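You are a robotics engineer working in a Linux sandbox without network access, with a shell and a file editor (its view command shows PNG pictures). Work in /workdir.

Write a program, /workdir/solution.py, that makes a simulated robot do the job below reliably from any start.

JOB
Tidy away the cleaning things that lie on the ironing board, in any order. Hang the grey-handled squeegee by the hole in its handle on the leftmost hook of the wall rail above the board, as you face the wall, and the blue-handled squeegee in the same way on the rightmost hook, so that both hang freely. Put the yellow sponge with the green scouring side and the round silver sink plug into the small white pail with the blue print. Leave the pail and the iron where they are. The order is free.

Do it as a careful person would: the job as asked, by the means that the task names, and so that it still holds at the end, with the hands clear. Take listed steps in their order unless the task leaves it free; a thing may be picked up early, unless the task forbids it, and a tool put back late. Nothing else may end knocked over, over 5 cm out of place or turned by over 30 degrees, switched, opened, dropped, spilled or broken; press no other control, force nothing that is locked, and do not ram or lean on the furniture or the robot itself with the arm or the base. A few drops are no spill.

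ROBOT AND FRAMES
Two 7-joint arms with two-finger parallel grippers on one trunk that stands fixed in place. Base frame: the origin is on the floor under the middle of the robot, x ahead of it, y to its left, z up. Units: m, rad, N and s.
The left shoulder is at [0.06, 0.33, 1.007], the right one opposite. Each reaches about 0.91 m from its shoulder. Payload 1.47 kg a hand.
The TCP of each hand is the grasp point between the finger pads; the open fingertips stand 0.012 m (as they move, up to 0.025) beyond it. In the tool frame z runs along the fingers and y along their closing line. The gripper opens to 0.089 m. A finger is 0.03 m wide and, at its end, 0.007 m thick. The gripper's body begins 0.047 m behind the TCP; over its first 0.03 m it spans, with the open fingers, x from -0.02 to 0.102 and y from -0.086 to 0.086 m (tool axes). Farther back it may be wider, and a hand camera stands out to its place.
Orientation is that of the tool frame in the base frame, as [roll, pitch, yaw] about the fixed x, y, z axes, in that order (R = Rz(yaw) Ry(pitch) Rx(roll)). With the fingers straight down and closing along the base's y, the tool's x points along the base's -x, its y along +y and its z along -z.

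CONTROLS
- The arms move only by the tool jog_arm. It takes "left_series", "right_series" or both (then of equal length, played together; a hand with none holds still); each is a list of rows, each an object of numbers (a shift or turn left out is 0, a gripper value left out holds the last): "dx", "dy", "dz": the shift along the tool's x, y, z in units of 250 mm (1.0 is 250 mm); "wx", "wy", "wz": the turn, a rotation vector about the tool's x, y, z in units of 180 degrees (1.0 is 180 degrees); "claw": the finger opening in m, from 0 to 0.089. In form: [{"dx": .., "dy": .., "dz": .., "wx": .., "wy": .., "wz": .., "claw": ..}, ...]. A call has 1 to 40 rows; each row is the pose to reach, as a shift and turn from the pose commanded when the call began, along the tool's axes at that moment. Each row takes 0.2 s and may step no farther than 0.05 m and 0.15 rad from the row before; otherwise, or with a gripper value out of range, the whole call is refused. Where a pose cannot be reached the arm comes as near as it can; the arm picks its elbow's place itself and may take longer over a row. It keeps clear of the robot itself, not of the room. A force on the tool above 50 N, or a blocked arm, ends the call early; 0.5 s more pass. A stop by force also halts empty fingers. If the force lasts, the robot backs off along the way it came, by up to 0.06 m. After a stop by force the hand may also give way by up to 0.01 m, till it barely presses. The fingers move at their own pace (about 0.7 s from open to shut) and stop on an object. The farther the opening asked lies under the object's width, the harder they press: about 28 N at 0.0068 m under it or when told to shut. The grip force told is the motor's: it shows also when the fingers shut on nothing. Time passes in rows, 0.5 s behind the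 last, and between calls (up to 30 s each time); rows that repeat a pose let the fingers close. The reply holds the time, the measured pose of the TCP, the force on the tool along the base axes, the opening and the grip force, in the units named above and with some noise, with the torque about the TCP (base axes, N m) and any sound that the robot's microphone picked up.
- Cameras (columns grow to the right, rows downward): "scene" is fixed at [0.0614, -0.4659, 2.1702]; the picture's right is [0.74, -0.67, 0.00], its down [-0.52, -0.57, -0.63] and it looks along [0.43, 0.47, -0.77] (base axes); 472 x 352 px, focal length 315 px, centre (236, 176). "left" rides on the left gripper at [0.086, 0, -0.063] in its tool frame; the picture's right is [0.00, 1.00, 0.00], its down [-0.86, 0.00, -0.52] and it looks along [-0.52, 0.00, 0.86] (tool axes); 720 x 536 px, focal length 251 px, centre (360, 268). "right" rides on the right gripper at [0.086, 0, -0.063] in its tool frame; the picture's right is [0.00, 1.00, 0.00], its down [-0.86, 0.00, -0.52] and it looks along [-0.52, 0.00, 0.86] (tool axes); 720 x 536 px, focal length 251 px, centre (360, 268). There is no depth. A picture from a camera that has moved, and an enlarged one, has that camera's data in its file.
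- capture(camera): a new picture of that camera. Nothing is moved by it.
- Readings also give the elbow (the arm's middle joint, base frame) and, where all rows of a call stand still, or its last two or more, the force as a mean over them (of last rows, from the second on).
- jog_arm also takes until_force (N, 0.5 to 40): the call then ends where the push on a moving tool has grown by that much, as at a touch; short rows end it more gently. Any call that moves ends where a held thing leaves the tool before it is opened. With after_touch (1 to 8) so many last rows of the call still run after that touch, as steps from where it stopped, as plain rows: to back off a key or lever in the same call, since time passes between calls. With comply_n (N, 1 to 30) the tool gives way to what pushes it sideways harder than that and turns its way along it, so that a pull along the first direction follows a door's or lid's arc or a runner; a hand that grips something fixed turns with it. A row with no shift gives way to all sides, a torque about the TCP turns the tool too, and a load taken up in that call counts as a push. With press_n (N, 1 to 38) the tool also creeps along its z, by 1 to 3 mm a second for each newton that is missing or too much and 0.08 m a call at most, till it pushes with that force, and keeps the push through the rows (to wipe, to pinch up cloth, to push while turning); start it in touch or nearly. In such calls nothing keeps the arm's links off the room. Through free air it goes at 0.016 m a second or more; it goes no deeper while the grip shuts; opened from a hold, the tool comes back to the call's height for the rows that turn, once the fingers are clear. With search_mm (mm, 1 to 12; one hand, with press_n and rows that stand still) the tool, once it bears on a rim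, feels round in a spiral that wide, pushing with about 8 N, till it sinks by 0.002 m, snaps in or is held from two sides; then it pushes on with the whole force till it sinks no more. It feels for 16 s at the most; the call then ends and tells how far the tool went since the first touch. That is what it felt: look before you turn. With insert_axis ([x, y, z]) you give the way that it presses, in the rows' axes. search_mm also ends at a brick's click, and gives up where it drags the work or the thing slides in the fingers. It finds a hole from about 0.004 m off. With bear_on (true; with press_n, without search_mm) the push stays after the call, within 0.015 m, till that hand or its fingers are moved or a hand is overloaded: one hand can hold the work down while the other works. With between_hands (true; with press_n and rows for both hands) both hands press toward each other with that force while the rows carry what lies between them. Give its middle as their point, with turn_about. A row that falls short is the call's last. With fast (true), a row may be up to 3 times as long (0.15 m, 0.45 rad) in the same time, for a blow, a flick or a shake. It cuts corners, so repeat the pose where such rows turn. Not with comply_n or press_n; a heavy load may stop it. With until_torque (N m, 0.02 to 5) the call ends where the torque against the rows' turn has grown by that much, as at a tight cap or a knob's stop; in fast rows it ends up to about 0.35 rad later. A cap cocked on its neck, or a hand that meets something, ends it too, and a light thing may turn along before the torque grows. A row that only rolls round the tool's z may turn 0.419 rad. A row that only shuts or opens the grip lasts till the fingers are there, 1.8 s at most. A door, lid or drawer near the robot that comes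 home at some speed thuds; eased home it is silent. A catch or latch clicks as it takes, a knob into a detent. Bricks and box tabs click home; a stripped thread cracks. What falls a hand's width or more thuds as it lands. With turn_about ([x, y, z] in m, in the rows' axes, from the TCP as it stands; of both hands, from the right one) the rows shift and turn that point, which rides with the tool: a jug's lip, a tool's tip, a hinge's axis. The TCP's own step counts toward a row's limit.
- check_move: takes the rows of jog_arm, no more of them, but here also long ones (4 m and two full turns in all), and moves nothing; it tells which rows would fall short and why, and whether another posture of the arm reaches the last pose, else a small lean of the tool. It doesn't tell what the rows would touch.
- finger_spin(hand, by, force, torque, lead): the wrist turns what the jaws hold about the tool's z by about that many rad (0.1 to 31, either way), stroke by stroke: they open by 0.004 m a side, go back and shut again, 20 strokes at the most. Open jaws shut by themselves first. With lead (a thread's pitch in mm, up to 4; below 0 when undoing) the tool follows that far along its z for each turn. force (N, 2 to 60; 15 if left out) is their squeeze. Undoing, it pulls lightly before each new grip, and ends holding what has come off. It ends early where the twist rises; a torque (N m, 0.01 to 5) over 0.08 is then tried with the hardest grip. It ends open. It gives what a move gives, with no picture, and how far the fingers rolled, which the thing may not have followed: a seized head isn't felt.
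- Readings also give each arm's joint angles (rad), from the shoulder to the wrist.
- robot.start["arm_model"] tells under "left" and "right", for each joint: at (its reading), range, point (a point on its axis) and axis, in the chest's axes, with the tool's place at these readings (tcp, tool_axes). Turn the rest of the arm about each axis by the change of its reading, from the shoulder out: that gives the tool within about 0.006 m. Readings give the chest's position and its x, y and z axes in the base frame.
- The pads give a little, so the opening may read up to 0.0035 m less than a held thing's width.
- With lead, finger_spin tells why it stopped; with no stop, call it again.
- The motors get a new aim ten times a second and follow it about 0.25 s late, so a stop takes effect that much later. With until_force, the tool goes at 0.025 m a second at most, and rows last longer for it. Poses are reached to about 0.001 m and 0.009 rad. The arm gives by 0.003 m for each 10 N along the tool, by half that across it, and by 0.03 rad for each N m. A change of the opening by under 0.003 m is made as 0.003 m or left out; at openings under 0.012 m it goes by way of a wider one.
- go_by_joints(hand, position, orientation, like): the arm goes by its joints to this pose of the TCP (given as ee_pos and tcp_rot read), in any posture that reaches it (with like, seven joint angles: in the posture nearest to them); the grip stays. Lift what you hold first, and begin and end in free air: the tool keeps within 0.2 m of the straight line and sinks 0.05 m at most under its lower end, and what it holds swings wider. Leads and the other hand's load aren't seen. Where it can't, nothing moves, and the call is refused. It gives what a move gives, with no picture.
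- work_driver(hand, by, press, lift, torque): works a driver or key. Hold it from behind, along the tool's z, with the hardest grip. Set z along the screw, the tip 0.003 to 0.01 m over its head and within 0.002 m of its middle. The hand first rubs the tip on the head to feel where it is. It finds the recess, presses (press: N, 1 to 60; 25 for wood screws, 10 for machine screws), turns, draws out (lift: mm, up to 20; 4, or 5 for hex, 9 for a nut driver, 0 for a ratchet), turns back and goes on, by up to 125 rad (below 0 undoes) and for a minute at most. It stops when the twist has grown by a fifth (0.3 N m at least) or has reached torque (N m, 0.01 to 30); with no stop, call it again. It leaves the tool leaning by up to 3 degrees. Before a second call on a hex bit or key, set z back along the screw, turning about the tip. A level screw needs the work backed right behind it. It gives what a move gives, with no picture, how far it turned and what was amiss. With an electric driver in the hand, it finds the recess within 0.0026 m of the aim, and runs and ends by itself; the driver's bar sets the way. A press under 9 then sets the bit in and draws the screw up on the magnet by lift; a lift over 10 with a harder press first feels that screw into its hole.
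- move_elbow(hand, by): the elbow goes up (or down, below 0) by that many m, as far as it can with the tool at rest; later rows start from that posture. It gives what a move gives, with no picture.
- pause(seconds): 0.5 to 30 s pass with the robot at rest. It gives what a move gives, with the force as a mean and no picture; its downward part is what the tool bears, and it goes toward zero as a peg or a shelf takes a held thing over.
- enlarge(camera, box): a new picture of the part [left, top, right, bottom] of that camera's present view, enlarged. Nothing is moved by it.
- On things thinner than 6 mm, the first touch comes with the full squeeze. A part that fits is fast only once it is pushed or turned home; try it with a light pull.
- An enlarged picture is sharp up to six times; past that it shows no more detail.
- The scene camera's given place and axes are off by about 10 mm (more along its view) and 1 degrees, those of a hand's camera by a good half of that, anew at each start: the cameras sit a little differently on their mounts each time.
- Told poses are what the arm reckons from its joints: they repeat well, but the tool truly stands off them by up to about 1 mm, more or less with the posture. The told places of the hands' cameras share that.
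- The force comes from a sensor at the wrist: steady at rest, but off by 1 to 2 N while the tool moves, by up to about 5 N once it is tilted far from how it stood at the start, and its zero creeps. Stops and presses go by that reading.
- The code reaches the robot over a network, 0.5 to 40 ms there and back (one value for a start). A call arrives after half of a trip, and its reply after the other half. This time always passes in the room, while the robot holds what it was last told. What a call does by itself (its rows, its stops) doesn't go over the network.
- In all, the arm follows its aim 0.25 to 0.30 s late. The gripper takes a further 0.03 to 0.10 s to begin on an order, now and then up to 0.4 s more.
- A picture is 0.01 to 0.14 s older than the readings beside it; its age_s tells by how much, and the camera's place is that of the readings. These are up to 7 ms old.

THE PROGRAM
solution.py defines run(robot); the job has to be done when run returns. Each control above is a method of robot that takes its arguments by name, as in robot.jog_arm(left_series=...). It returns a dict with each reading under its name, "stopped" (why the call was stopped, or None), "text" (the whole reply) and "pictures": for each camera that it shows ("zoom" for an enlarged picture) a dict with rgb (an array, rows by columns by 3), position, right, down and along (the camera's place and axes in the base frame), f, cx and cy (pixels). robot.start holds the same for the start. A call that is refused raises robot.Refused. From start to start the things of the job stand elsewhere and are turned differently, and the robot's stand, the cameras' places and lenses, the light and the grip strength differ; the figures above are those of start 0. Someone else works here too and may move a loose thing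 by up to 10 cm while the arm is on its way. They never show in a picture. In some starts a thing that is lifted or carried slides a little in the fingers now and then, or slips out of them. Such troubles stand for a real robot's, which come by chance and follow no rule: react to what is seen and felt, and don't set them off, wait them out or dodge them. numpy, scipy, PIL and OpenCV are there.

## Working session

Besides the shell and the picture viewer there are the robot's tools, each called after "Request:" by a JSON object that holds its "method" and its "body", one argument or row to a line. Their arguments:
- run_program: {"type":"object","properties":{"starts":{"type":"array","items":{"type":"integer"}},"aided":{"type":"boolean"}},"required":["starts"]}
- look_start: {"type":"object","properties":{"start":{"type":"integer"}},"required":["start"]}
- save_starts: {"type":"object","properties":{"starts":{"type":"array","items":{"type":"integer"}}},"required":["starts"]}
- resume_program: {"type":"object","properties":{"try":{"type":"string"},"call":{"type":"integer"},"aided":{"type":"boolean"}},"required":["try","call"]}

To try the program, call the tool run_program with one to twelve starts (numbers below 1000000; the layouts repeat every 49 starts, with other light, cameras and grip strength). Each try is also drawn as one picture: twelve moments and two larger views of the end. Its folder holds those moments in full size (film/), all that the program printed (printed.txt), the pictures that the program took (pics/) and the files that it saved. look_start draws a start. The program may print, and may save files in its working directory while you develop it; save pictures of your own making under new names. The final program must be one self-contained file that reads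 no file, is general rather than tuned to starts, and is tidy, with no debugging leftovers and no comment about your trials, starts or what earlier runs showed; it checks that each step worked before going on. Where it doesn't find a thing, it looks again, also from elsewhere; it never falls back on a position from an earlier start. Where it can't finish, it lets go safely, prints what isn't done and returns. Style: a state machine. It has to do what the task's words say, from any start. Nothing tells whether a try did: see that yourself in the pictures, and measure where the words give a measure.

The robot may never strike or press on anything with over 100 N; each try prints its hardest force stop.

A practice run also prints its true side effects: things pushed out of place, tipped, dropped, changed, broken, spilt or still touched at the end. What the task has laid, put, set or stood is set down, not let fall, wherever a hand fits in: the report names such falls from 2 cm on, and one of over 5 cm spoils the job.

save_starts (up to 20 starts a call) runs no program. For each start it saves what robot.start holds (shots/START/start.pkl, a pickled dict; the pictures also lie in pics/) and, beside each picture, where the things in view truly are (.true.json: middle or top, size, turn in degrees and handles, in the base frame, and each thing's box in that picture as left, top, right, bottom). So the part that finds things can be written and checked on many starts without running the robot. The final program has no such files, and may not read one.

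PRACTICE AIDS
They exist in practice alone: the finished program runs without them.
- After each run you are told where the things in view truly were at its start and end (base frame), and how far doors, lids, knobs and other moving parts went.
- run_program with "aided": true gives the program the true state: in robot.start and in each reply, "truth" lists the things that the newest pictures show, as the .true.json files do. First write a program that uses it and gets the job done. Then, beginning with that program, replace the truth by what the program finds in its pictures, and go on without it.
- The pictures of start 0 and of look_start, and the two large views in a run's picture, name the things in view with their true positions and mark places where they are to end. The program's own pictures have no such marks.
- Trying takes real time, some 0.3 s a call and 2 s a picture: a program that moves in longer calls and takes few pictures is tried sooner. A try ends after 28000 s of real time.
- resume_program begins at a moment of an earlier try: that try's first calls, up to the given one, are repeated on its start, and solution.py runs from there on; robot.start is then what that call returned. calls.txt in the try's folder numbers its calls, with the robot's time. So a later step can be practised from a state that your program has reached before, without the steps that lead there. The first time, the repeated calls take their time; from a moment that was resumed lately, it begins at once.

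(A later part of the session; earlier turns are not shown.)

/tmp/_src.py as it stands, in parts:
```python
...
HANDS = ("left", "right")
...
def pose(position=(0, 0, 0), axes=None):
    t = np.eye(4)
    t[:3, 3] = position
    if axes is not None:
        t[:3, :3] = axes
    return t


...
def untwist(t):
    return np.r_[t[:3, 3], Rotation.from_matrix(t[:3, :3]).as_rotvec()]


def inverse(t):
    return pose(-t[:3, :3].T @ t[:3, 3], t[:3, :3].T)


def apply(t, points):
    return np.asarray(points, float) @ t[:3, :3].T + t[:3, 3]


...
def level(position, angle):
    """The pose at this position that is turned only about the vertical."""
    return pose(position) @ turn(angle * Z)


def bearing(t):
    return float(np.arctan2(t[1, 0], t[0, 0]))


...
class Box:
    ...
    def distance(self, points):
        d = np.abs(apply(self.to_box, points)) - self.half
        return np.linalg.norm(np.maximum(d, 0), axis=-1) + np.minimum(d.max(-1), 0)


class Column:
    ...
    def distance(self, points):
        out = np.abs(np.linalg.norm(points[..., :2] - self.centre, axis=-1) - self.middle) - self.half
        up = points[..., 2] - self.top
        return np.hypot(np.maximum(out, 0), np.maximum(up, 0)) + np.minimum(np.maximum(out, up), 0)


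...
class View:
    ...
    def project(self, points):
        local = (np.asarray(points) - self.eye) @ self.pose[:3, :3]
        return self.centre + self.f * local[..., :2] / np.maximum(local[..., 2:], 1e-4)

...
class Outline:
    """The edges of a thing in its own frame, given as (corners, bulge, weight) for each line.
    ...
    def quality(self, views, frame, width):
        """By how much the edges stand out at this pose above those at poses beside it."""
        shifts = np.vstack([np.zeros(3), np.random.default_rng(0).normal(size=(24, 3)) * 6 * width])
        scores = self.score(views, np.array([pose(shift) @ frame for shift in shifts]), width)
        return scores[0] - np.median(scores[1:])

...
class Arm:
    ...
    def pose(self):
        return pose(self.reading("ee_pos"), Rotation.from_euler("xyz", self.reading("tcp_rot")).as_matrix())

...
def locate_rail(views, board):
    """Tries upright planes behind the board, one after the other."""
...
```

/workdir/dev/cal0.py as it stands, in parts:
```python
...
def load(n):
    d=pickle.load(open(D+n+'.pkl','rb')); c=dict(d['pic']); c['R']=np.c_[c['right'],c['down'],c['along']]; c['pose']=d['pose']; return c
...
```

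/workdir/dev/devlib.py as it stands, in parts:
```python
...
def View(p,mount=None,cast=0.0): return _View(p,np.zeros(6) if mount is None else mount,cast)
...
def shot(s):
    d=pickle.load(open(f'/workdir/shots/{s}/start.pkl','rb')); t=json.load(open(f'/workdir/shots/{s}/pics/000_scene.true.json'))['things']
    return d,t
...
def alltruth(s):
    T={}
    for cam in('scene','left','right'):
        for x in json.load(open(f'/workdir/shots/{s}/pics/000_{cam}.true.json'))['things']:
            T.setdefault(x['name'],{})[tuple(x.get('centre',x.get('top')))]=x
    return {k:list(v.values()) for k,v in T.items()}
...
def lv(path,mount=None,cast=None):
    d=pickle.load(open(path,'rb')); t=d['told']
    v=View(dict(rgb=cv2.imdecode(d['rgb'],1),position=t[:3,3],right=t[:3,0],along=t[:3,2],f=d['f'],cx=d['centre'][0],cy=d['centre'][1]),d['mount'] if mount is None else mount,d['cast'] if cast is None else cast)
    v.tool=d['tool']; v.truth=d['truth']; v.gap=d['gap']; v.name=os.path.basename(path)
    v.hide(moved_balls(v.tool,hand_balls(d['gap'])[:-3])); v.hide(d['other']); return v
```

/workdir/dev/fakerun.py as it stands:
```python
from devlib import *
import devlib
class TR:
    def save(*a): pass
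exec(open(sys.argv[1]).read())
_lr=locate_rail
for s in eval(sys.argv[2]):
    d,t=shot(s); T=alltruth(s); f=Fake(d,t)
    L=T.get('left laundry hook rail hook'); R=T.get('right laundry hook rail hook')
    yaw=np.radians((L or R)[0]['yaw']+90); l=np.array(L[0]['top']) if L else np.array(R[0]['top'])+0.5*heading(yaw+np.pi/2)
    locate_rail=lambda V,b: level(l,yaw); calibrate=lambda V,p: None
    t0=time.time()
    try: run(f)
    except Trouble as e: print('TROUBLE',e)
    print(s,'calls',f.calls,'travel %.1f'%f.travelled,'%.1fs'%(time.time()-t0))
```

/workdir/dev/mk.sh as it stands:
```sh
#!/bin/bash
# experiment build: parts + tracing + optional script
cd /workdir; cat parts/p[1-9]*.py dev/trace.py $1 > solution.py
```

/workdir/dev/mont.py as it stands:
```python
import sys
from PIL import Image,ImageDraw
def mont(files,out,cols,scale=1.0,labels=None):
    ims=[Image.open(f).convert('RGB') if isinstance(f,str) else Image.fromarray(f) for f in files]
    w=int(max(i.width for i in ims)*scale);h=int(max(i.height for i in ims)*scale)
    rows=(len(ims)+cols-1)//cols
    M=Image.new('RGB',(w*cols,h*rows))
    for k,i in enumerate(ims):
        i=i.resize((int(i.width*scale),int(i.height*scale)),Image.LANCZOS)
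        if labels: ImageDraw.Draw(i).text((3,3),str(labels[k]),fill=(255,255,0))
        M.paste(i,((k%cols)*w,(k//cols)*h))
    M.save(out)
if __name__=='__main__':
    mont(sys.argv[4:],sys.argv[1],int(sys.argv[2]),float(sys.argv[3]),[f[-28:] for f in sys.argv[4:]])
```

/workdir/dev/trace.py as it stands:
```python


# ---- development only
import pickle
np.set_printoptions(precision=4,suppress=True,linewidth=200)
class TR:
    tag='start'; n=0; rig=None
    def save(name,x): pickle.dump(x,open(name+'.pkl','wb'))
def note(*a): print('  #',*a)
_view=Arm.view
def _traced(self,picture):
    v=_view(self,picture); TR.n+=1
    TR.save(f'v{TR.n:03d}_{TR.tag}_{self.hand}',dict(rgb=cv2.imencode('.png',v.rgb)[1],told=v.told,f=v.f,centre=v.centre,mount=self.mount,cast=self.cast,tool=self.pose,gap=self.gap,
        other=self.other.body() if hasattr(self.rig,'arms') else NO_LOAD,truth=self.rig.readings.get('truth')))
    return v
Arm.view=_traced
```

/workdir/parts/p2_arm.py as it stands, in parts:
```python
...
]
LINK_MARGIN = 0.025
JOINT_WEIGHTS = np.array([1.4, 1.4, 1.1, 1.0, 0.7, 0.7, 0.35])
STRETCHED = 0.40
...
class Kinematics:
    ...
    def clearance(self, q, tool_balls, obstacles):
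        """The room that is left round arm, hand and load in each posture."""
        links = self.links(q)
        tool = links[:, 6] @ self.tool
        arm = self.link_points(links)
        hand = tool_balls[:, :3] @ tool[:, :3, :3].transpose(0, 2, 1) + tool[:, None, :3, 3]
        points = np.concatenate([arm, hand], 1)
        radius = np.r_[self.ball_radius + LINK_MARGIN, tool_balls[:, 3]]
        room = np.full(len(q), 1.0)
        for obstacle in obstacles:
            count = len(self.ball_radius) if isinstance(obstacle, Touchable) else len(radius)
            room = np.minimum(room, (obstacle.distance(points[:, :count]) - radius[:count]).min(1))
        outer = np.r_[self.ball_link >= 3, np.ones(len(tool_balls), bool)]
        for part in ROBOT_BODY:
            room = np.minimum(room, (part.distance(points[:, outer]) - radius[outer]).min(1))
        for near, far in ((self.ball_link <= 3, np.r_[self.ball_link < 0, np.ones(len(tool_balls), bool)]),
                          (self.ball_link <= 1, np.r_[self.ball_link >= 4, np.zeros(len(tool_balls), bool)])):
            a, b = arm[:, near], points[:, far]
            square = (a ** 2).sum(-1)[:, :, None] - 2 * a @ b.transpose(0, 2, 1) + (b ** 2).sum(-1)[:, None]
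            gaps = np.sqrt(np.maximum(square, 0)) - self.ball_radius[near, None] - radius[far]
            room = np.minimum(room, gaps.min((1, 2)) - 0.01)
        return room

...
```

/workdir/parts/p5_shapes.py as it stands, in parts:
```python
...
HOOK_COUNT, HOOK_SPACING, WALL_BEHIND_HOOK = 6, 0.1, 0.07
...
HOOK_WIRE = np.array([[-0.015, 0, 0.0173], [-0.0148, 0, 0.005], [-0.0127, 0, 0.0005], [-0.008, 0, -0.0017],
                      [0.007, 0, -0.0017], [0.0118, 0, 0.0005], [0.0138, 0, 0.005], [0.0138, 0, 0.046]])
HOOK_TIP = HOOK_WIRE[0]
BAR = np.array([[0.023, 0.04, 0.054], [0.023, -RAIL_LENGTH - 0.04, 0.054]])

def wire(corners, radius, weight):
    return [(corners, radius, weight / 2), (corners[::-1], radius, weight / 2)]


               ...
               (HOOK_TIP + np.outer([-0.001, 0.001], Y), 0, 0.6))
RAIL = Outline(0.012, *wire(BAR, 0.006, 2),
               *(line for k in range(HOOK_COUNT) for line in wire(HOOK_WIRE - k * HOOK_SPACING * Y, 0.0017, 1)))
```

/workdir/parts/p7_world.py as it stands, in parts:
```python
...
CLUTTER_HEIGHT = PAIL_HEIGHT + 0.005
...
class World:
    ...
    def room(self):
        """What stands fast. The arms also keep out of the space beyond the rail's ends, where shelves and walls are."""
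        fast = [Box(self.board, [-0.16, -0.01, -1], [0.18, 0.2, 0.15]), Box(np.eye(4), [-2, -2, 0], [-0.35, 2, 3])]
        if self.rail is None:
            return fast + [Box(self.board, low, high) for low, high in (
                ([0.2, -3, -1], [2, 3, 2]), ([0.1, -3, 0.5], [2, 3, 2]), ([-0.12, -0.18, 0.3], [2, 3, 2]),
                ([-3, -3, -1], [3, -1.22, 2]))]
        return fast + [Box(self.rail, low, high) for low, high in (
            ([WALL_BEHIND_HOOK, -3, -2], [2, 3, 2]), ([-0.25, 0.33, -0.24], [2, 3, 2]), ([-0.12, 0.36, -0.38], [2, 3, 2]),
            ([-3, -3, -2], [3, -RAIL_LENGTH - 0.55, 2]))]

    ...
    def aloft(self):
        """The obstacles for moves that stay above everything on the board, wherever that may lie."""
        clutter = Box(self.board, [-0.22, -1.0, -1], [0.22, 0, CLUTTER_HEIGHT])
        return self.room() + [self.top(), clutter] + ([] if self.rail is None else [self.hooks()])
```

```bash
cd /workdir && python - <<'E'
p='parts/p2_arm.py'; s=open(p).read()
s=s.replace("""            count = len(self.ball_radius) if isinstance(obstacle, Touchable) else len(radius)
            room = np.minimum(room, (obstacle.distance(points[:, :count]) - radius[:count]).min(1))
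""","""            part = slice(SHOULDER_BALLS, len(self.ball_radius) if isinstance(obstacle, Touchable) else None)
            room = np.minimum(room, (obstacle.distance(points[:, part]) - radius[part]).min(1))
""")
s=s.replace("LINK_MARGIN = 0.025\n","SHOULDER_BALLS = 2\nLINK_MARGIN = 0.025\n")
open(p,'w').write(s)
p='parts/p7_world.py'; s=open(p).read()
s=s.replace("[-0.22, -1.0, -1], [0.22, 0, CLUTTER_HEIGHT]","[-0.19, -0.92, -1], [0.19, 0, CLUTTER_HEIGHT]")
s=s.replace("([0.1, -3, 0.5], [2, 3, 2])","([0.11, -3, 0.62], [2, 3, 2])").replace("[3, -1.22, 2]","[3, -1.25, 2]")
open(p,'w').write(s)
E
timeout 550 python dev/fakerun.py dev/e5.py "range(49)" 2>&1 | grep -v '^cast\|^rail' | tr '\n' ';'
```

```text
0 calls 54 travel 24.8 1.5s;1 calls 56 travel 23.7 1.9s;2 calls 61 travel 27.7 1.8s;3 calls 64 travel 29.4 2.3s;4 calls 54 travel 25.0 1.6s;5 calls 56 travel 24.3 1.5s;6 calls 63 travel 30.8 1.7s;7 calls 56 travel 26.1 1.4s;8 calls 57 travel 24.7 1.4s;9 calls 61 travel 27.3 1.6s;10 calls 57 travel 25.2 1.5s;11 calls 57 travel 24.3 1.3s;12 calls 62 travel 29.7 1.6s;13 calls 57 travel 25.8 1.8s;14 calls 57 travel 25.9 1.8s;15 calls 59 travel 25.8 1.7s;16 calls 60 travel 28.4 1.6s;17 calls 57 travel 26.8 1.5s;18 calls 56 travel 24.3 1.5s;19 calls 61 travel 29.1 1.5s;20 calls 64 travel 29.5 2.2s;21 calls 56 travel 25.8 1.5s;22 calls 56 travel 25.1 1.6s;23 calls 60 travel 26.7 1.7s;24 calls 58 travel 27.0 1.6s;25 calls 57 travel 24.6 1.7s;26 calls 57 travel 24.1 1.6s;27 calls 55 travel 24.6 1.5s;28 calls 62 travel 29.8 1.6s;29 calls 55 travel 26.8 1.4s;30 calls 56 travel 24.3 1.3s;31 calls 74 travel 37.0 1.7s;32 calls 59 travel 27.4 1.5s;33 calls 59 travel 26.6 1.4s;34 calls 56 travel 24.4 1.4s;35 calls 62 travel 29.7 1.4s;36 calls 57 travel 24.0 1.6s;37 calls 60 travel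 28.2 2.1s;38 calls 55 travel 25.8 1.5s;39 calls 56 travel 26.0 1.7s;40 calls 63 travel 28.3 1.7s;41 calls 66 travel 32.6 1.9s;42 calls 61 travel 27.5 1.7s;43 calls 55 travel 24.2 1.9s;44 calls 55 travel 25.7 1.6s;45 calls 58 travel 26.4 1.6s;46 calls 57 travel 24.1 1.5s;47 calls 55 travel 24.6 2.1s;48 calls 58 travel 25.2 1.5s;
```

```bash
cd /workdir && bash dev/mk.sh dev/e5.py && python -c "import ast;ast.parse(open('solution.py').read())"
```

```text
(no output)
```

Request:
{"method": "run_program", "body": {
  "starts": [18,41,30,8,19,23],
  "aided": true
}}

```text
start 18: the program ran to its end; ended at 88 s after 61 calls; force stops 0; side effects: none; picture: runs/020_start18/film.png
truly, at the start (base frame, m): plug middle [0.245, -0.324, 0.893], turned -139.0 degrees; yogurt pail middle [0.592, -0.284, 0.937], turned -134.0 degrees; squeegee middle [0.747, -0.103, 0.892], turned -21.0 degrees; left laundry hook rail hook top [0.7, -0.276, 1.555], turned -135.0 degrees; squeegee middle [0.329, -0.442, 0.892], turned -135.0 degrees; right laundry hook rail hook top [0.346, -0.629, 1.555], turned -135.0 degrees; sponge middle [0.469, -0.094, 0.895], turned 49.0 degrees; pail handle middle [0.558, -0.25, 0.949], turned to -0.0 degrees (shut 0.0, open 200.0); ironing board middle [0.471, -0.3, 0.439], turned -135.0 degrees
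truly, at the end (base frame, m): plug middle [0.245, -0.324, 0.893], turned -139.0 degrees; yogurt pail middle [0.592, -0.284, 0.937], turned -134.0 degrees; squeegee middle [0.747, -0.103, 0.892], turned -21.0 degrees; left laundry hook rail hook top [0.7, -0.276, 1.555], turned -135.0 degrees; squeegee middle [0.329, -0.442, 0.892], turned -135.0 degrees; right laundry hook rail hook top [0.346, -0.629, 1.555], turned -135.0 degrees; sponge middle [0.469, -0.094, 0.895], turned 49.0 degrees
truly, parts that move: pail handle turns from 0 (shut) to 200 (open) degrees: -0 at the start, -0 to -0 on the way, -0 at the end; iron heat dial turns from 0 (shut) to 270 (open) degrees: 0 at the start, 0 to 0 on the way, 0 at the end
  # calibration 582 6 [  3.6  -4.5   2.7   1.6  -3.3  11.  878.9] 0.23
cast 0.12384748458862305
a move of the right arm was refused: it found no way there; nothing moved
  # rail [0.334, 0.327, 0.317, 0.294, 0.287, 0.281] [0.102 0.114 0.113 0.048]
rail (array([ 0.699 , -0.3367,  1.5294]), np.float64(-45.06170733424047))
  # calibration 516 6 [  5.9   1.7  -5.1   7.5   8.6   7.8 880.4] 0.24
cast 0.10225152969360352

start 41: the program ran to its end; ended at 89 s after 67 calls; force stops 0; side effects: none; picture: runs/020_start41/film.png
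truly, at the start (base frame, m): plug middle [0.317, -0.12, 0.893], turned -12.0 degrees; yogurt pail middle [0.612, -0.138, 0.937], turned -135.0 degrees; squeegee middle [0.779, 0.042, 0.892], turned 94.0 degrees; left laundry hook rail hook top [0.7, -0.276, 1.555], turned -135.0 degrees; squeegee middle [0.421, -0.295, 0.892], turned 31.0 degrees; right laundry hook rail hook top [0.346, -0.629, 1.555], turned -135.0 degrees; sponge middle [0.672, 0.236, 0.895], turned -148.0 degrees; pail handle middle [0.578, -0.105, 0.949], turned to -0.0 degrees (shut 0.0, open 200.0)
truly, at the end (base frame, m): plug middle [0.317, -0.12, 0.893], turned -12.0 degrees; yogurt pail middle [0.612, -0.138, 0.937], turned -135.0 degrees; squeegee middle [0.779, 0.042, 0.892], turned 94.0 degrees; left laundry hook rail hook top [0.7, -0.276, 1.555], turned -135.0 degrees; squeegee middle [0.421, -0.295, 0.892], turned 31.0 degrees; right laundry hook rail hook top [0.346, -0.629, 1.555], turned -135.0 degrees; sponge middle [0.672, 0.236, 0.895], turned -148.0 degrees
truly, parts that move: pail handle turns from 0 (shut) to 200 (open) degrees: -0 at the start, -0 to -0 on the way, -0 at the end; iron heat dial turns from 0 (shut) to 270 (open) degrees: 0 at the start, 0 to 0 on the way, 0 at the end
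  # calibration 471 6 [ -1.3   1.1  -7.2   0.9  -2.   -2.9 879.7] 0.09
cast 0.13069820404052734
  # rail [0.35, 0.321, 0.315, 0.301, 0.298, 0.278] [0.267 0.245 0.111 0.112]
rail (array([ 0.6995, -0.2761,  1.5593]), np.float64(-44.89503917791871))
  # calibration 383 6 [  4.7   1.9  -1.8   5.1 -10.8  -4.3 879.9] 0.23
cast 0.11697912216186523

start 30: the program ran to its end; ended at 78 s after 58 calls; force stops 0; side effects: none; picture: runs/020_start30/film.png
truly, at the start (base frame, m): plug middle [0.256, -0.13, 0.893], turned -90.0 degrees; yogurt pail middle [0.492, -0.048, 0.937], turned -175.0 degrees; squeegee middle [0.47, 0.237, 0.892], turned -111.0 degrees; left laundry hook rail hook top [0.79, 0.1, 1.555], turned -90.0 degrees; squeegee middle [0.354, -0.281, 0.892], turned -180.0 degrees; right laundry hook rail hook top [0.79, -0.4, 1.555], turned -90.0 degrees; sponge middle [0.271, -0.025, 0.895], turned 82.0 degrees; iron heat dial middle [0.391, 0.479, 0.939], turned to 0.0 degrees (shut 0.0, open 270.0); iron middle [0.376, 0.479, 0.936], turned 0.0 degrees; wool wash bottle middle [0.606, 0.557, 1.465], turned -117.0 degrees
truly, at the end (base frame, m): plug middle [0.256, -0.13, 0.893], turned -90.0 degrees; yogurt pail middle [0.492, -0.048, 0.937], turned -175.0 degrees; squeegee middle [0.47, 0.237, 0.892], turned -111.0 degrees; left laundry hook rail hook top [0.79, 0.1, 1.555], turned -90.0 degrees; squeegee middle [0.354, -0.281, 0.892], turned -180.0 degrees; right laundry hook rail hook top [0.79, -0.4, 1.555], turned -90.0 degrees; sponge middle [0.271, -0.025, 0.895], turned 82.0 degrees; iron heat dial middle [0.391, 0.479, 0.939], turned to 0.0 degrees (shut 0.0, open 270.0); iron middle [0.376, 0.479, 0.936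], turned 0.0 degrees
truly, parts that move: iron heat dial turns from 0 (shut) to 270 (open) degrees: 0 at the start, 0 to 0 on the way, 0 at the end; pail handle turns from 0 (shut) to 200 (open) degrees: -0 at the start, -0 to -0 on the way, -0 at the end
  # calibration 361 6 [ -3.1   3.2 -11.    8.3   2.4  -0.2 880.2] 0.09
cast 0.11029481887817383
a move of the right arm was refused: it found no way there; nothing moved
  # rail [0.283, 0.267, 0.26, 0.247, 0.233, 0.231] [0.197 0.237 0.109 0.111]
rail (array([0.7902, 0.1002, 1.5549]), np.float64(-0.14685761203024394))
  # calibration 774 6 [ -1.2   4.    7.6   1.3  -4.1  -9.1 879.2] 0.14
cast 0.1446988582611084

start 8: the program ran to its end; ended at 84 s after 59 calls; force stops 0; side effects: none; picture: runs/020_start8/film.png
truly, at the start (base frame, m): plug middle [0.332, -0.007, 0.893], turned -172.0 degrees; yogurt pail middle [0.48, 0.05, 0.937], turned -90.0 degrees; squeegee middle [0.484, 0.305, 0.892], turned 46.0 degrees; left laundry hook rail hook top [0.64, 0.25, 1.555], turned -90.0 degrees; squeegee middle [0.385, -0.23, 0.892], turned 42.0 degrees; right laundry hook rail hook top [0.64, -0.25, 1.555], turned -90.0 degrees; sponge middle [0.334, 0.084, 0.895], turned -5.0 degrees; iron heat dial middle [0.425, 0.579, 0.939], turned to 0.0 degrees (shut 0.0, open 270.0); pail handle middle [0.433, 0.05, 0.949], turned to -0.0 degrees (shut 0.0, open 200.0); iron middle [0.41, 0.579, 0.936], turned 0.0 degrees
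truly, at the end (base frame, m): plug middle [0.332, -0.007, 0.893], turned -172.0 degrees; yogurt pail middle [0.48, 0.05, 0.937], turned -90.0 degrees; squeegee middle [0.484, 0.305, 0.892], turned 46.0 degrees; left laundry hook rail hook top [0.64, 0.25, 1.555], turned -90.0 degrees; squeegee middle [0.385, -0.23, 0.892], turned 42.0 degrees; right laundry hook rail hook top [0.64, -0.25, 1.555], turned -90.0 degrees; sponge middle [0.334, 0.084, 0.895], turned -5.0 degrees; wool wash bottle middle [0.456, 0.707, 1.465], turned -117.0 degrees; cedar balls box middle [0.447, 0.818, 1.43], turned -93.0 degrees
truly, parts that move: iron heat dial turns from 0 (shut) to 270 (open) degrees: 0 at the start, 0 to 0 on the way, 0 at the end; pail handle turns from 0 (shut) to 200 (open) degrees: -0 at the start, -0 to -0 on the way, -0 at the end
  # calibration 489 6 [  0.2  -4.1   2.6  -0.3 -14.2  -4.2 878.6] 0.08
cast 0.102996826171875
a move of the right arm was refused: it found no way there; nothing moved
  # rail [0.313, 0.287, 0.28, 0.279, 0.252, 0.249] [0.105 0.093 0.109 0.095]
rail (array([0.665 , 0.2021, 1.5216]), np.float64(0.38408202809022235))
  # calibration 466 6 [  0.3   6.8  -2.1   0.1  15.4  -2.2 879.5] 0.09
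cast 0.10455942153930664

start 19: the program ran to its end; ended at 80 s after 57 calls; force stops 0; side effects: none; picture: runs/020_start19/film.png
truly, at the start (base frame, m): plug middle [0.457, -0.076, 0.893], turned 168.0 degrees; yogurt pail middle [0.68, -0.03, 0.937], turned -90.0 degrees; squeegee middle [0.546, 0.261, 0.892], turned -154.0 degrees; left laundry hook rail hook top [0.84, 0.25, 1.555], turned -90.0 degrees; squeegee middle [0.581, -0.262, 0.892], turned 6.0 degrees; right laundry hook rail hook top [0.84, -0.25, 1.555], turned -90.0 degrees; sponge middle [0.49, 0.05, 0.895], turned 0.0 degrees; iron heat dial middle [0.625, 0.499, 0.939], turned to 0.0 degrees (shut 0.0, open 270.0)
truly, at the end (base frame, m): plug middle [0.457, -0.076, 0.893], turned 168.0 degrees; yogurt pail middle [0.68, -0.03, 0.937], turned -90.0 degrees; squeegee middle [0.546, 0.261, 0.892], turned -154.0 degrees; left laundry hook rail hook top [0.84, 0.25, 1.555], turned -90.0 degrees; squeegee middle [0.581, -0.262, 0.892], turned 6.0 degrees; right laundry hook rail hook top [0.84, -0.25, 1.555], turned -90.0 degrees; sponge middle [0.49, 0.05, 0.895], turned 0.0 degrees
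truly, parts that move: iron heat dial turns from 0 (shut) to 270 (open) degrees: 0 at the start, 0 to 0 on the way, 0 at the end; pail handle turns from 0 (shut) to 200 (open) degrees: -0 at the start, -0 to -0 on the way, -0 at the end
  # calibration 458 6 [  2.5  -3.   -0.8  -4.7  -5.5  -8.2 879. ] 0.15
cast 0.13077640533447266
  # rail [0.343, 0.287, 0.275, 0.251, 0.237, 0.232] [0.099 0.139 0.07  0.081]
rail (array([0.8359, 0.2514, 1.5606]), np.float64(0.5209361062677793))
  # calibration 598 6 [  0.2   3.1   2.1  -2.1  -1.1  -2.4 879.2] 0.07
cast 0.07837033271789551

start 23: the program ran to its end; ended at 80 s after 59 calls; force stops 0; side effects: none; picture: runs/020_start23/film.png
truly, at the start (base frame, m): plug middle [0.373, -0.067, 0.893], turned -92.0 degrees; yogurt pail middle [0.56, 0.087, 0.937], turned -6.0 degrees; squeegee middle [0.548, 0.323, 0.892], turned 26.0 degrees; left laundry hook rail hook top [0.74, 0.05, 1.555], turned -90.0 degrees; squeegee middle [0.564, -0.212, 0.892], turned -78.0 degrees; right laundry hook rail hook top [0.74, -0.45, 1.555], turned -90.0 degrees; sponge middle [0.401, 0.034, 0.895], turned 174.0 degrees; wool wash bottle middle [0.556, 0.507, 1.465], turned -117.0 degrees; cedar balls box middle [0.547, 0.618, 1.43], turned -93.0 degrees; iron heat dial middle [0.525, 0.552, 0.939], turned to 0.0 degrees (shut 0.0, open 270.0); wool wash bottle middle [0.652, 0.506, 1.465], turned -98.0 degrees
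truly, at the end (base frame, m): plug middle [0.373, -0.067, 0.893], turned -92.0 degrees; yogurt pail middle [0.56, 0.087, 0.937], turned -6.0 degrees; squeegee middle [0.548, 0.323, 0.892], turned 26.0 degrees; left laundry hook rail hook top [0.74, 0.05, 1.555], turned -90.0 degrees; squeegee middle [0.564, -0.212, 0.892], turned -78.0 degrees; right laundry hook rail hook top [0.74, -0.45, 1.555], turned -90.0 degrees; sponge middle [0.401, 0.034, 0.895], turned 174.0 degrees; cedar balls box middle [0.547, 0.618, 1.43], turned -93.0 degrees; wool wash bottle middle [0.556, 0.507, 1.465], turned -117.0 degrees; iron heat dial middle [0.525, 0.552, 0.939], turned to 0.0 degrees (shut 0.0, open 270.0); ironing starch bottle middle [0.555, 0.725, 1.47], turned -75.0 degrees
truly, parts that move: iron heat dial turns from 0 (shut) to 270 (open) degrees: 0 at the start, 0 to 0 on the way, 0 at the end; pail handle turns from 0 (shut) to 200 (open) degrees: -0 at the start, -0 to -0 on the way, -0 at the end
  # calibration 635 6 [  1.3  -3.1  12.6   0.8  -2.7 -10.7 879.1] 0.06
cast 0.10476088523864746
  # rail [0.316, 0.302, 0.294, 0.289, 0.28, 0.275] [0.187 0.25  0.088 0.083]
rail (array([0.7394, 0.0516, 1.5593]), np.float64(0.07433997274807286))
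  # calibration 569 6 [ -3.3   1.9  -4.5   0.3   9.5  -9.6 879.4] 0.07
cast 0.12024450302124023
```

```bash
cd /workdir && cat > dev/t3.py <<'E'
from devlib import *
ims=[]
for s in(18,8,41,19):
    for f in sorted(glob.glob(f'runs/020_start{s}/v*rail*.pkl')): ims.append(lv(f).rgb)
mont(ims,'view/a.png',2,1.0)
E
python dev/t3.py
```

```text
(no output)
```

View /workdir/view/a.png

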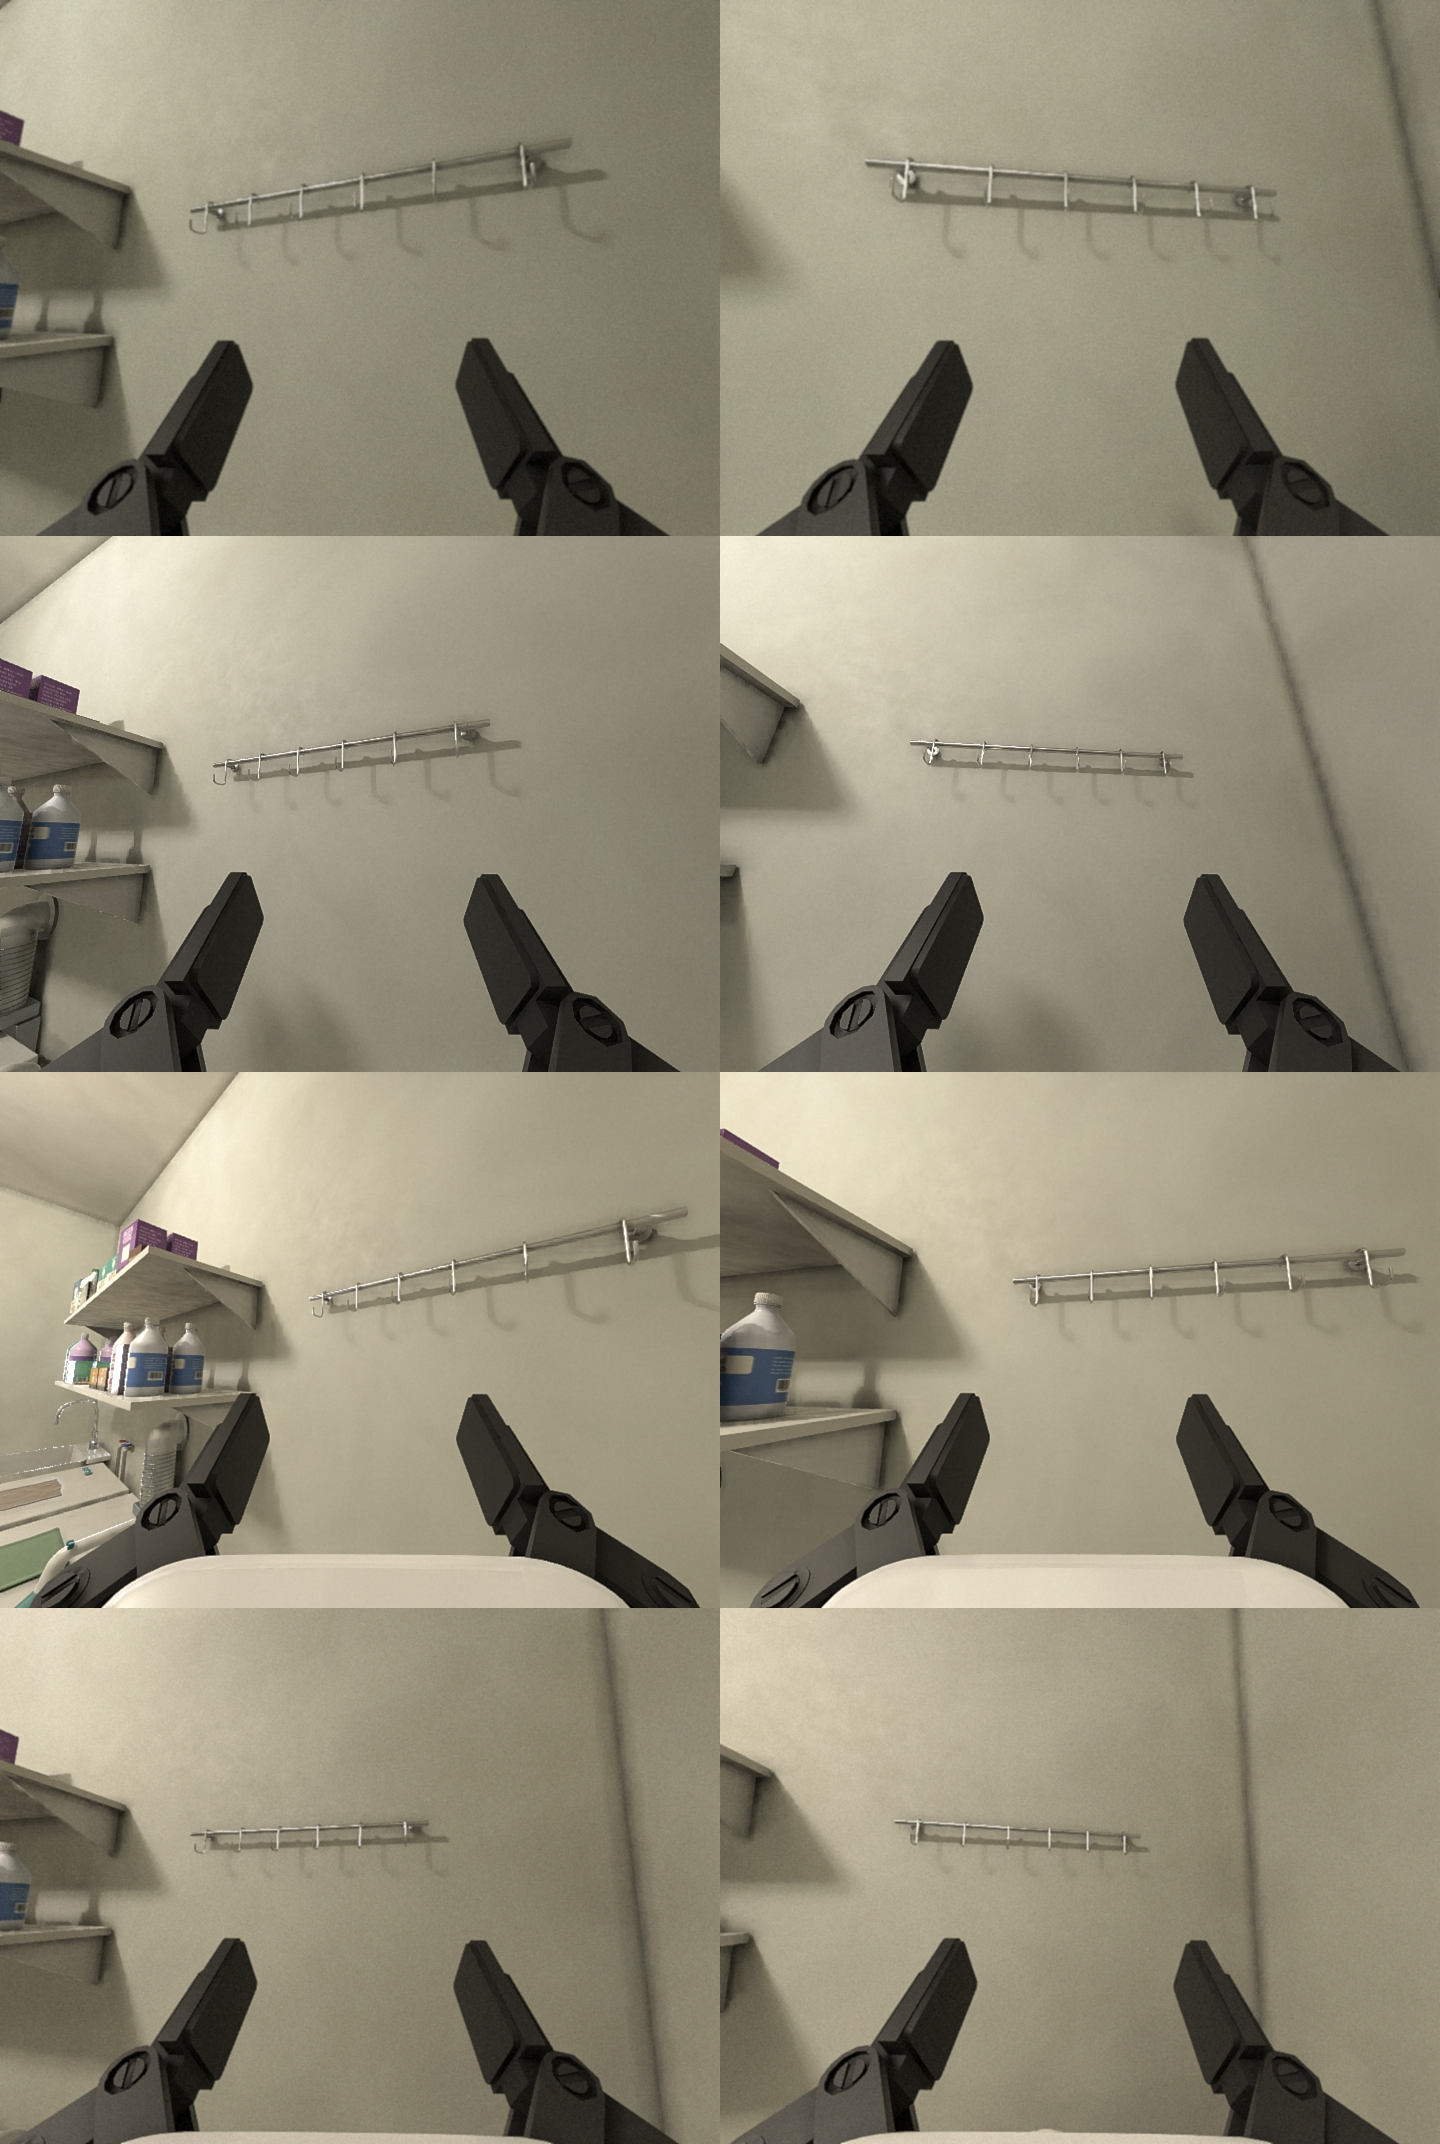

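```bash
cd /workdir && python - <<'E'
p='parts/p5_shapes.py'; s=open(p).read()
s=s.replace("""RAIL = Outline(0.012, *wire(BAR, 0.006, 2),
               *(line for k in range(HOOK_COUNT) for line in wire(HOOK_WIRE - k * HOOK_SPACING * Y, 0.0017, 1)))""",
"""RAIL = Outline(0.012, *wire(BAR, 0.006, 2),
               *(line for k in range(HOOK_COUNT) for line in wire(SHANK - k * HOOK_SPACING * Y, 0.0017, 1)))""")
s=s.replace("BAR = np.array(","SHANK = np.linspace([0.0138, 0, 0.003], [0.0138, 0, 0.06], 8)\nBAR = np.array(")
open(p,'w').write(s)
E
cat > dev/t3.py <<'E'
from devlib import *
ims=[]
for s in(18,8,41,19,30,23):
    V=[lv(f) for f in sorted(glob.glob(f'runs/020_start{s}/v*rail*.pkl'))]; w=pickle.load(open(f'runs/020_start{s}/world.pkl','rb'))
    T=alltruth(s); L=T.get('left laundry hook rail hook')[0]; tr=level(L['top'],np.radians(L['yaw']+90))
    t=time.time(); r=locate_rail(V,w['board']); print(s,'%.1fs'%(time.time()-t),None if r is None else (untwist(inverse(tr)@r)*1000).round(1),'true q',RAIL.quality(V,tr,0.0015),np.degrees(bearing(w['board'])))
    for v in V[1:]:
        im=v.rgb.copy(); p=v.project(apply(tr,RAIL.points)); c=p.mean(0).astype(int); im=cv2.resize(im,None,fx=3,fy=3,interpolation=cv2.INTER_CUBIC)
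        for u in p*3: cv2.circle(im,(int(u[0]),int(u[1])),1,(255,0,0),-1)
        ims.append(im[c[1]*3-100:c[1]*3+100,max(c[0]*3-660,0):c[0]*3+660])
mont(ims,'view/a.png',1,1.0)
for s in range(0,49,6):
    d,t=shot(s); print([ (inverse(pose(d[h+'_ee_pos'],Rotation.from_euler('xyz',d[h+'_tcp_rot']).as_matrix()))@View(d['pictures'][h]).told)[:3,2:].T.round(3).tolist()+[round(d['pictures'][h]['f'])] for h in HANDS])
E
python dev/t3.py
```

```text
  # rail [0.344, 0.297, 0.279, 0.267, 0.238, 0.222] [0.326 0.327 0.092 0.093]
18 3.5s [-1.3 -0.2 -1.3  0.   0.  -1. ] true q 0.2861730785641286 -44.43357339266337
  # rail [0.304, 0.246, 0.232, 0.223, 0.223, 0.207] [0.278 0.276 0.078 0.054]
8 3.3s [ 0.9  0.5 -1.2  0.   0.  -1.2] true q 0.24730135528807307 0.8162641982544273
  # rail [0.354, 0.262, 0.256, 0.247, 0.243, 0.224] [0.394 0.396 0.394 0.105]
41 3.7s [ 1.4  0.6 -2.3  0.   0.  -5.1] true q 0.3301386269768478 -44.77120809221868
  # rail [0.385, 0.317, 0.301, 0.257, 0.237, 0.217] [0.184 0.182 0.183 0.15 ]
19 2.5s [-3.1  1.9 -0.2  0.   0.   2.3] true q 0.14524965888440855 0.3043450378916677
  # rail [0.356, 0.294, 0.258, 0.212, 0.212, 0.205] [0.267 0.266 0.267 0.228]
30 2.9s [-0.3  0.3 -0.6  0.   0.  -4.2] true q 0.2460590052720536 0.814691771759632
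  # rail [0.319, 0.273, 0.239, 0.238, 0.231, 0.224] [0.344 0.343 0.345 0.058]
23 2.8s [-0.7  1.9 -3.4  0.   0.  -0.9] true q 0.20735987631459946 0.18117661203022686
[[[-0.516, -0.0, 0.856], [0.086, -0.001, -0.062], 251], [[-0.516, -0.0, 0.857], [0.086, -0.0, -0.062], 251]]
[[[-0.519, -0.003, 0.855], [0.087, -0.001, -0.062], 251], [[-0.519, -0.002, 0.855], [0.086, 0.0, -0.062], 251]]
[[[-0.518, 0.0, 0.855], [0.087, -0.001, -0.062], 251], [[-0.517, -0.002, 0.856], [0.086, 0.0, -0.062], 251]]
[[[-0.517, 0.001, 0.856], [0.086, -0.001, -0.062], 251], [[-0.517, 0.001, 0.856], [0.086, -0.0, -0.062], 251]]
[[[-0.517, 0.0, 0.856], [0.086, -0.001, -0.062], 251], [[-0.518, -0.0, 0.855], [0.086, 0.0, -0.062], 251]]
[[[-0.518, -0.001, 0.856], [0.086, -0.001, -0.062], 251], [[-0.517, -0.001, 0.856], [0.086, -0.0, -0.062], 251]]
[[[-0.517, -0.001, 0.856], [0.087, -0.001, -0.062], 251], [[-0.516, 0.001, 0.857], [0.086, -0.0, -0.062], 251]]
[[[-0.517, -0.0, 0.856], [0.086, -0.001, -0.062], 251], [[-0.517, 0.001, 0.856], [0.086, -0.0, -0.062], 251]]
[[[-0.517, -0.0, 0.856], [0.087, -0.001, -0.062], 251], [[-0.517, -0.001, 0.856], [0.086, -0.0, -0.062], 251]]
```

View /workdir/view/a.png

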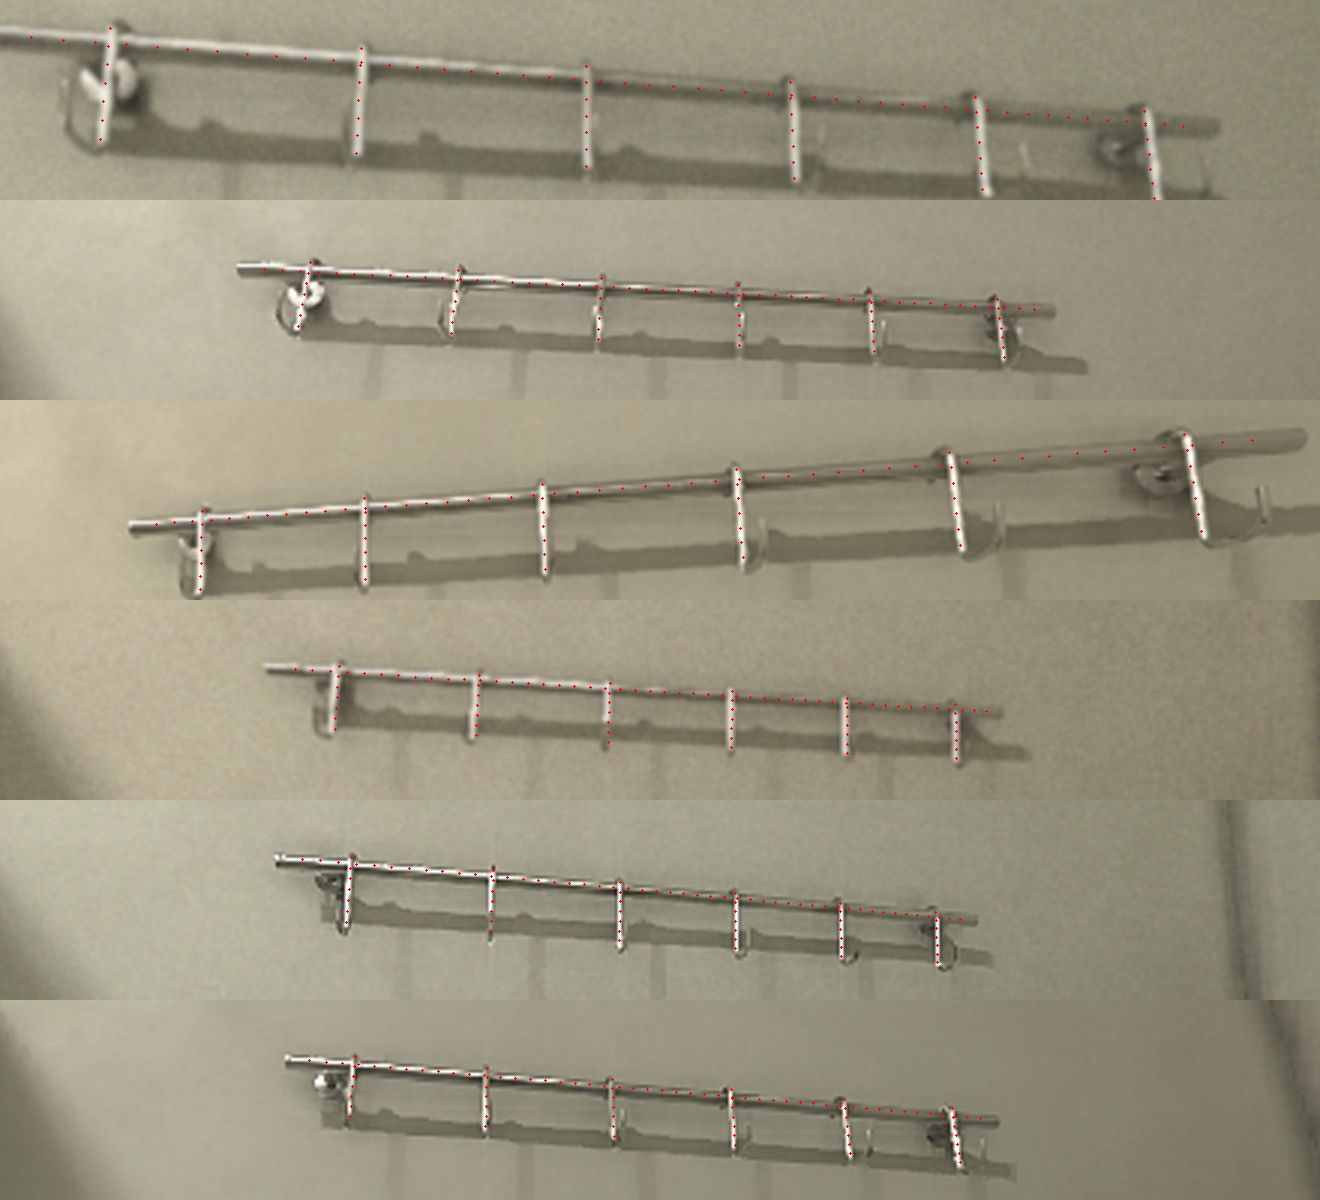

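```bash
cd /workdir && cat > dev/t4.py <<'E'
from devlib import *
ims=[]
for s in(18,8,19):
    for f in sorted(glob.glob(f'runs/020_start{s}/v*survey*.pkl')):
        v=lv(f); im=v.rgb.copy(); im[v.clear==0]=im[v.clear==0]//2+np.array([60,0,0],np.uint8); ims.append(im)
mont(ims,'view/a.png',4,0.6)
E
python dev/t4.py
```

```text
(no output)
```

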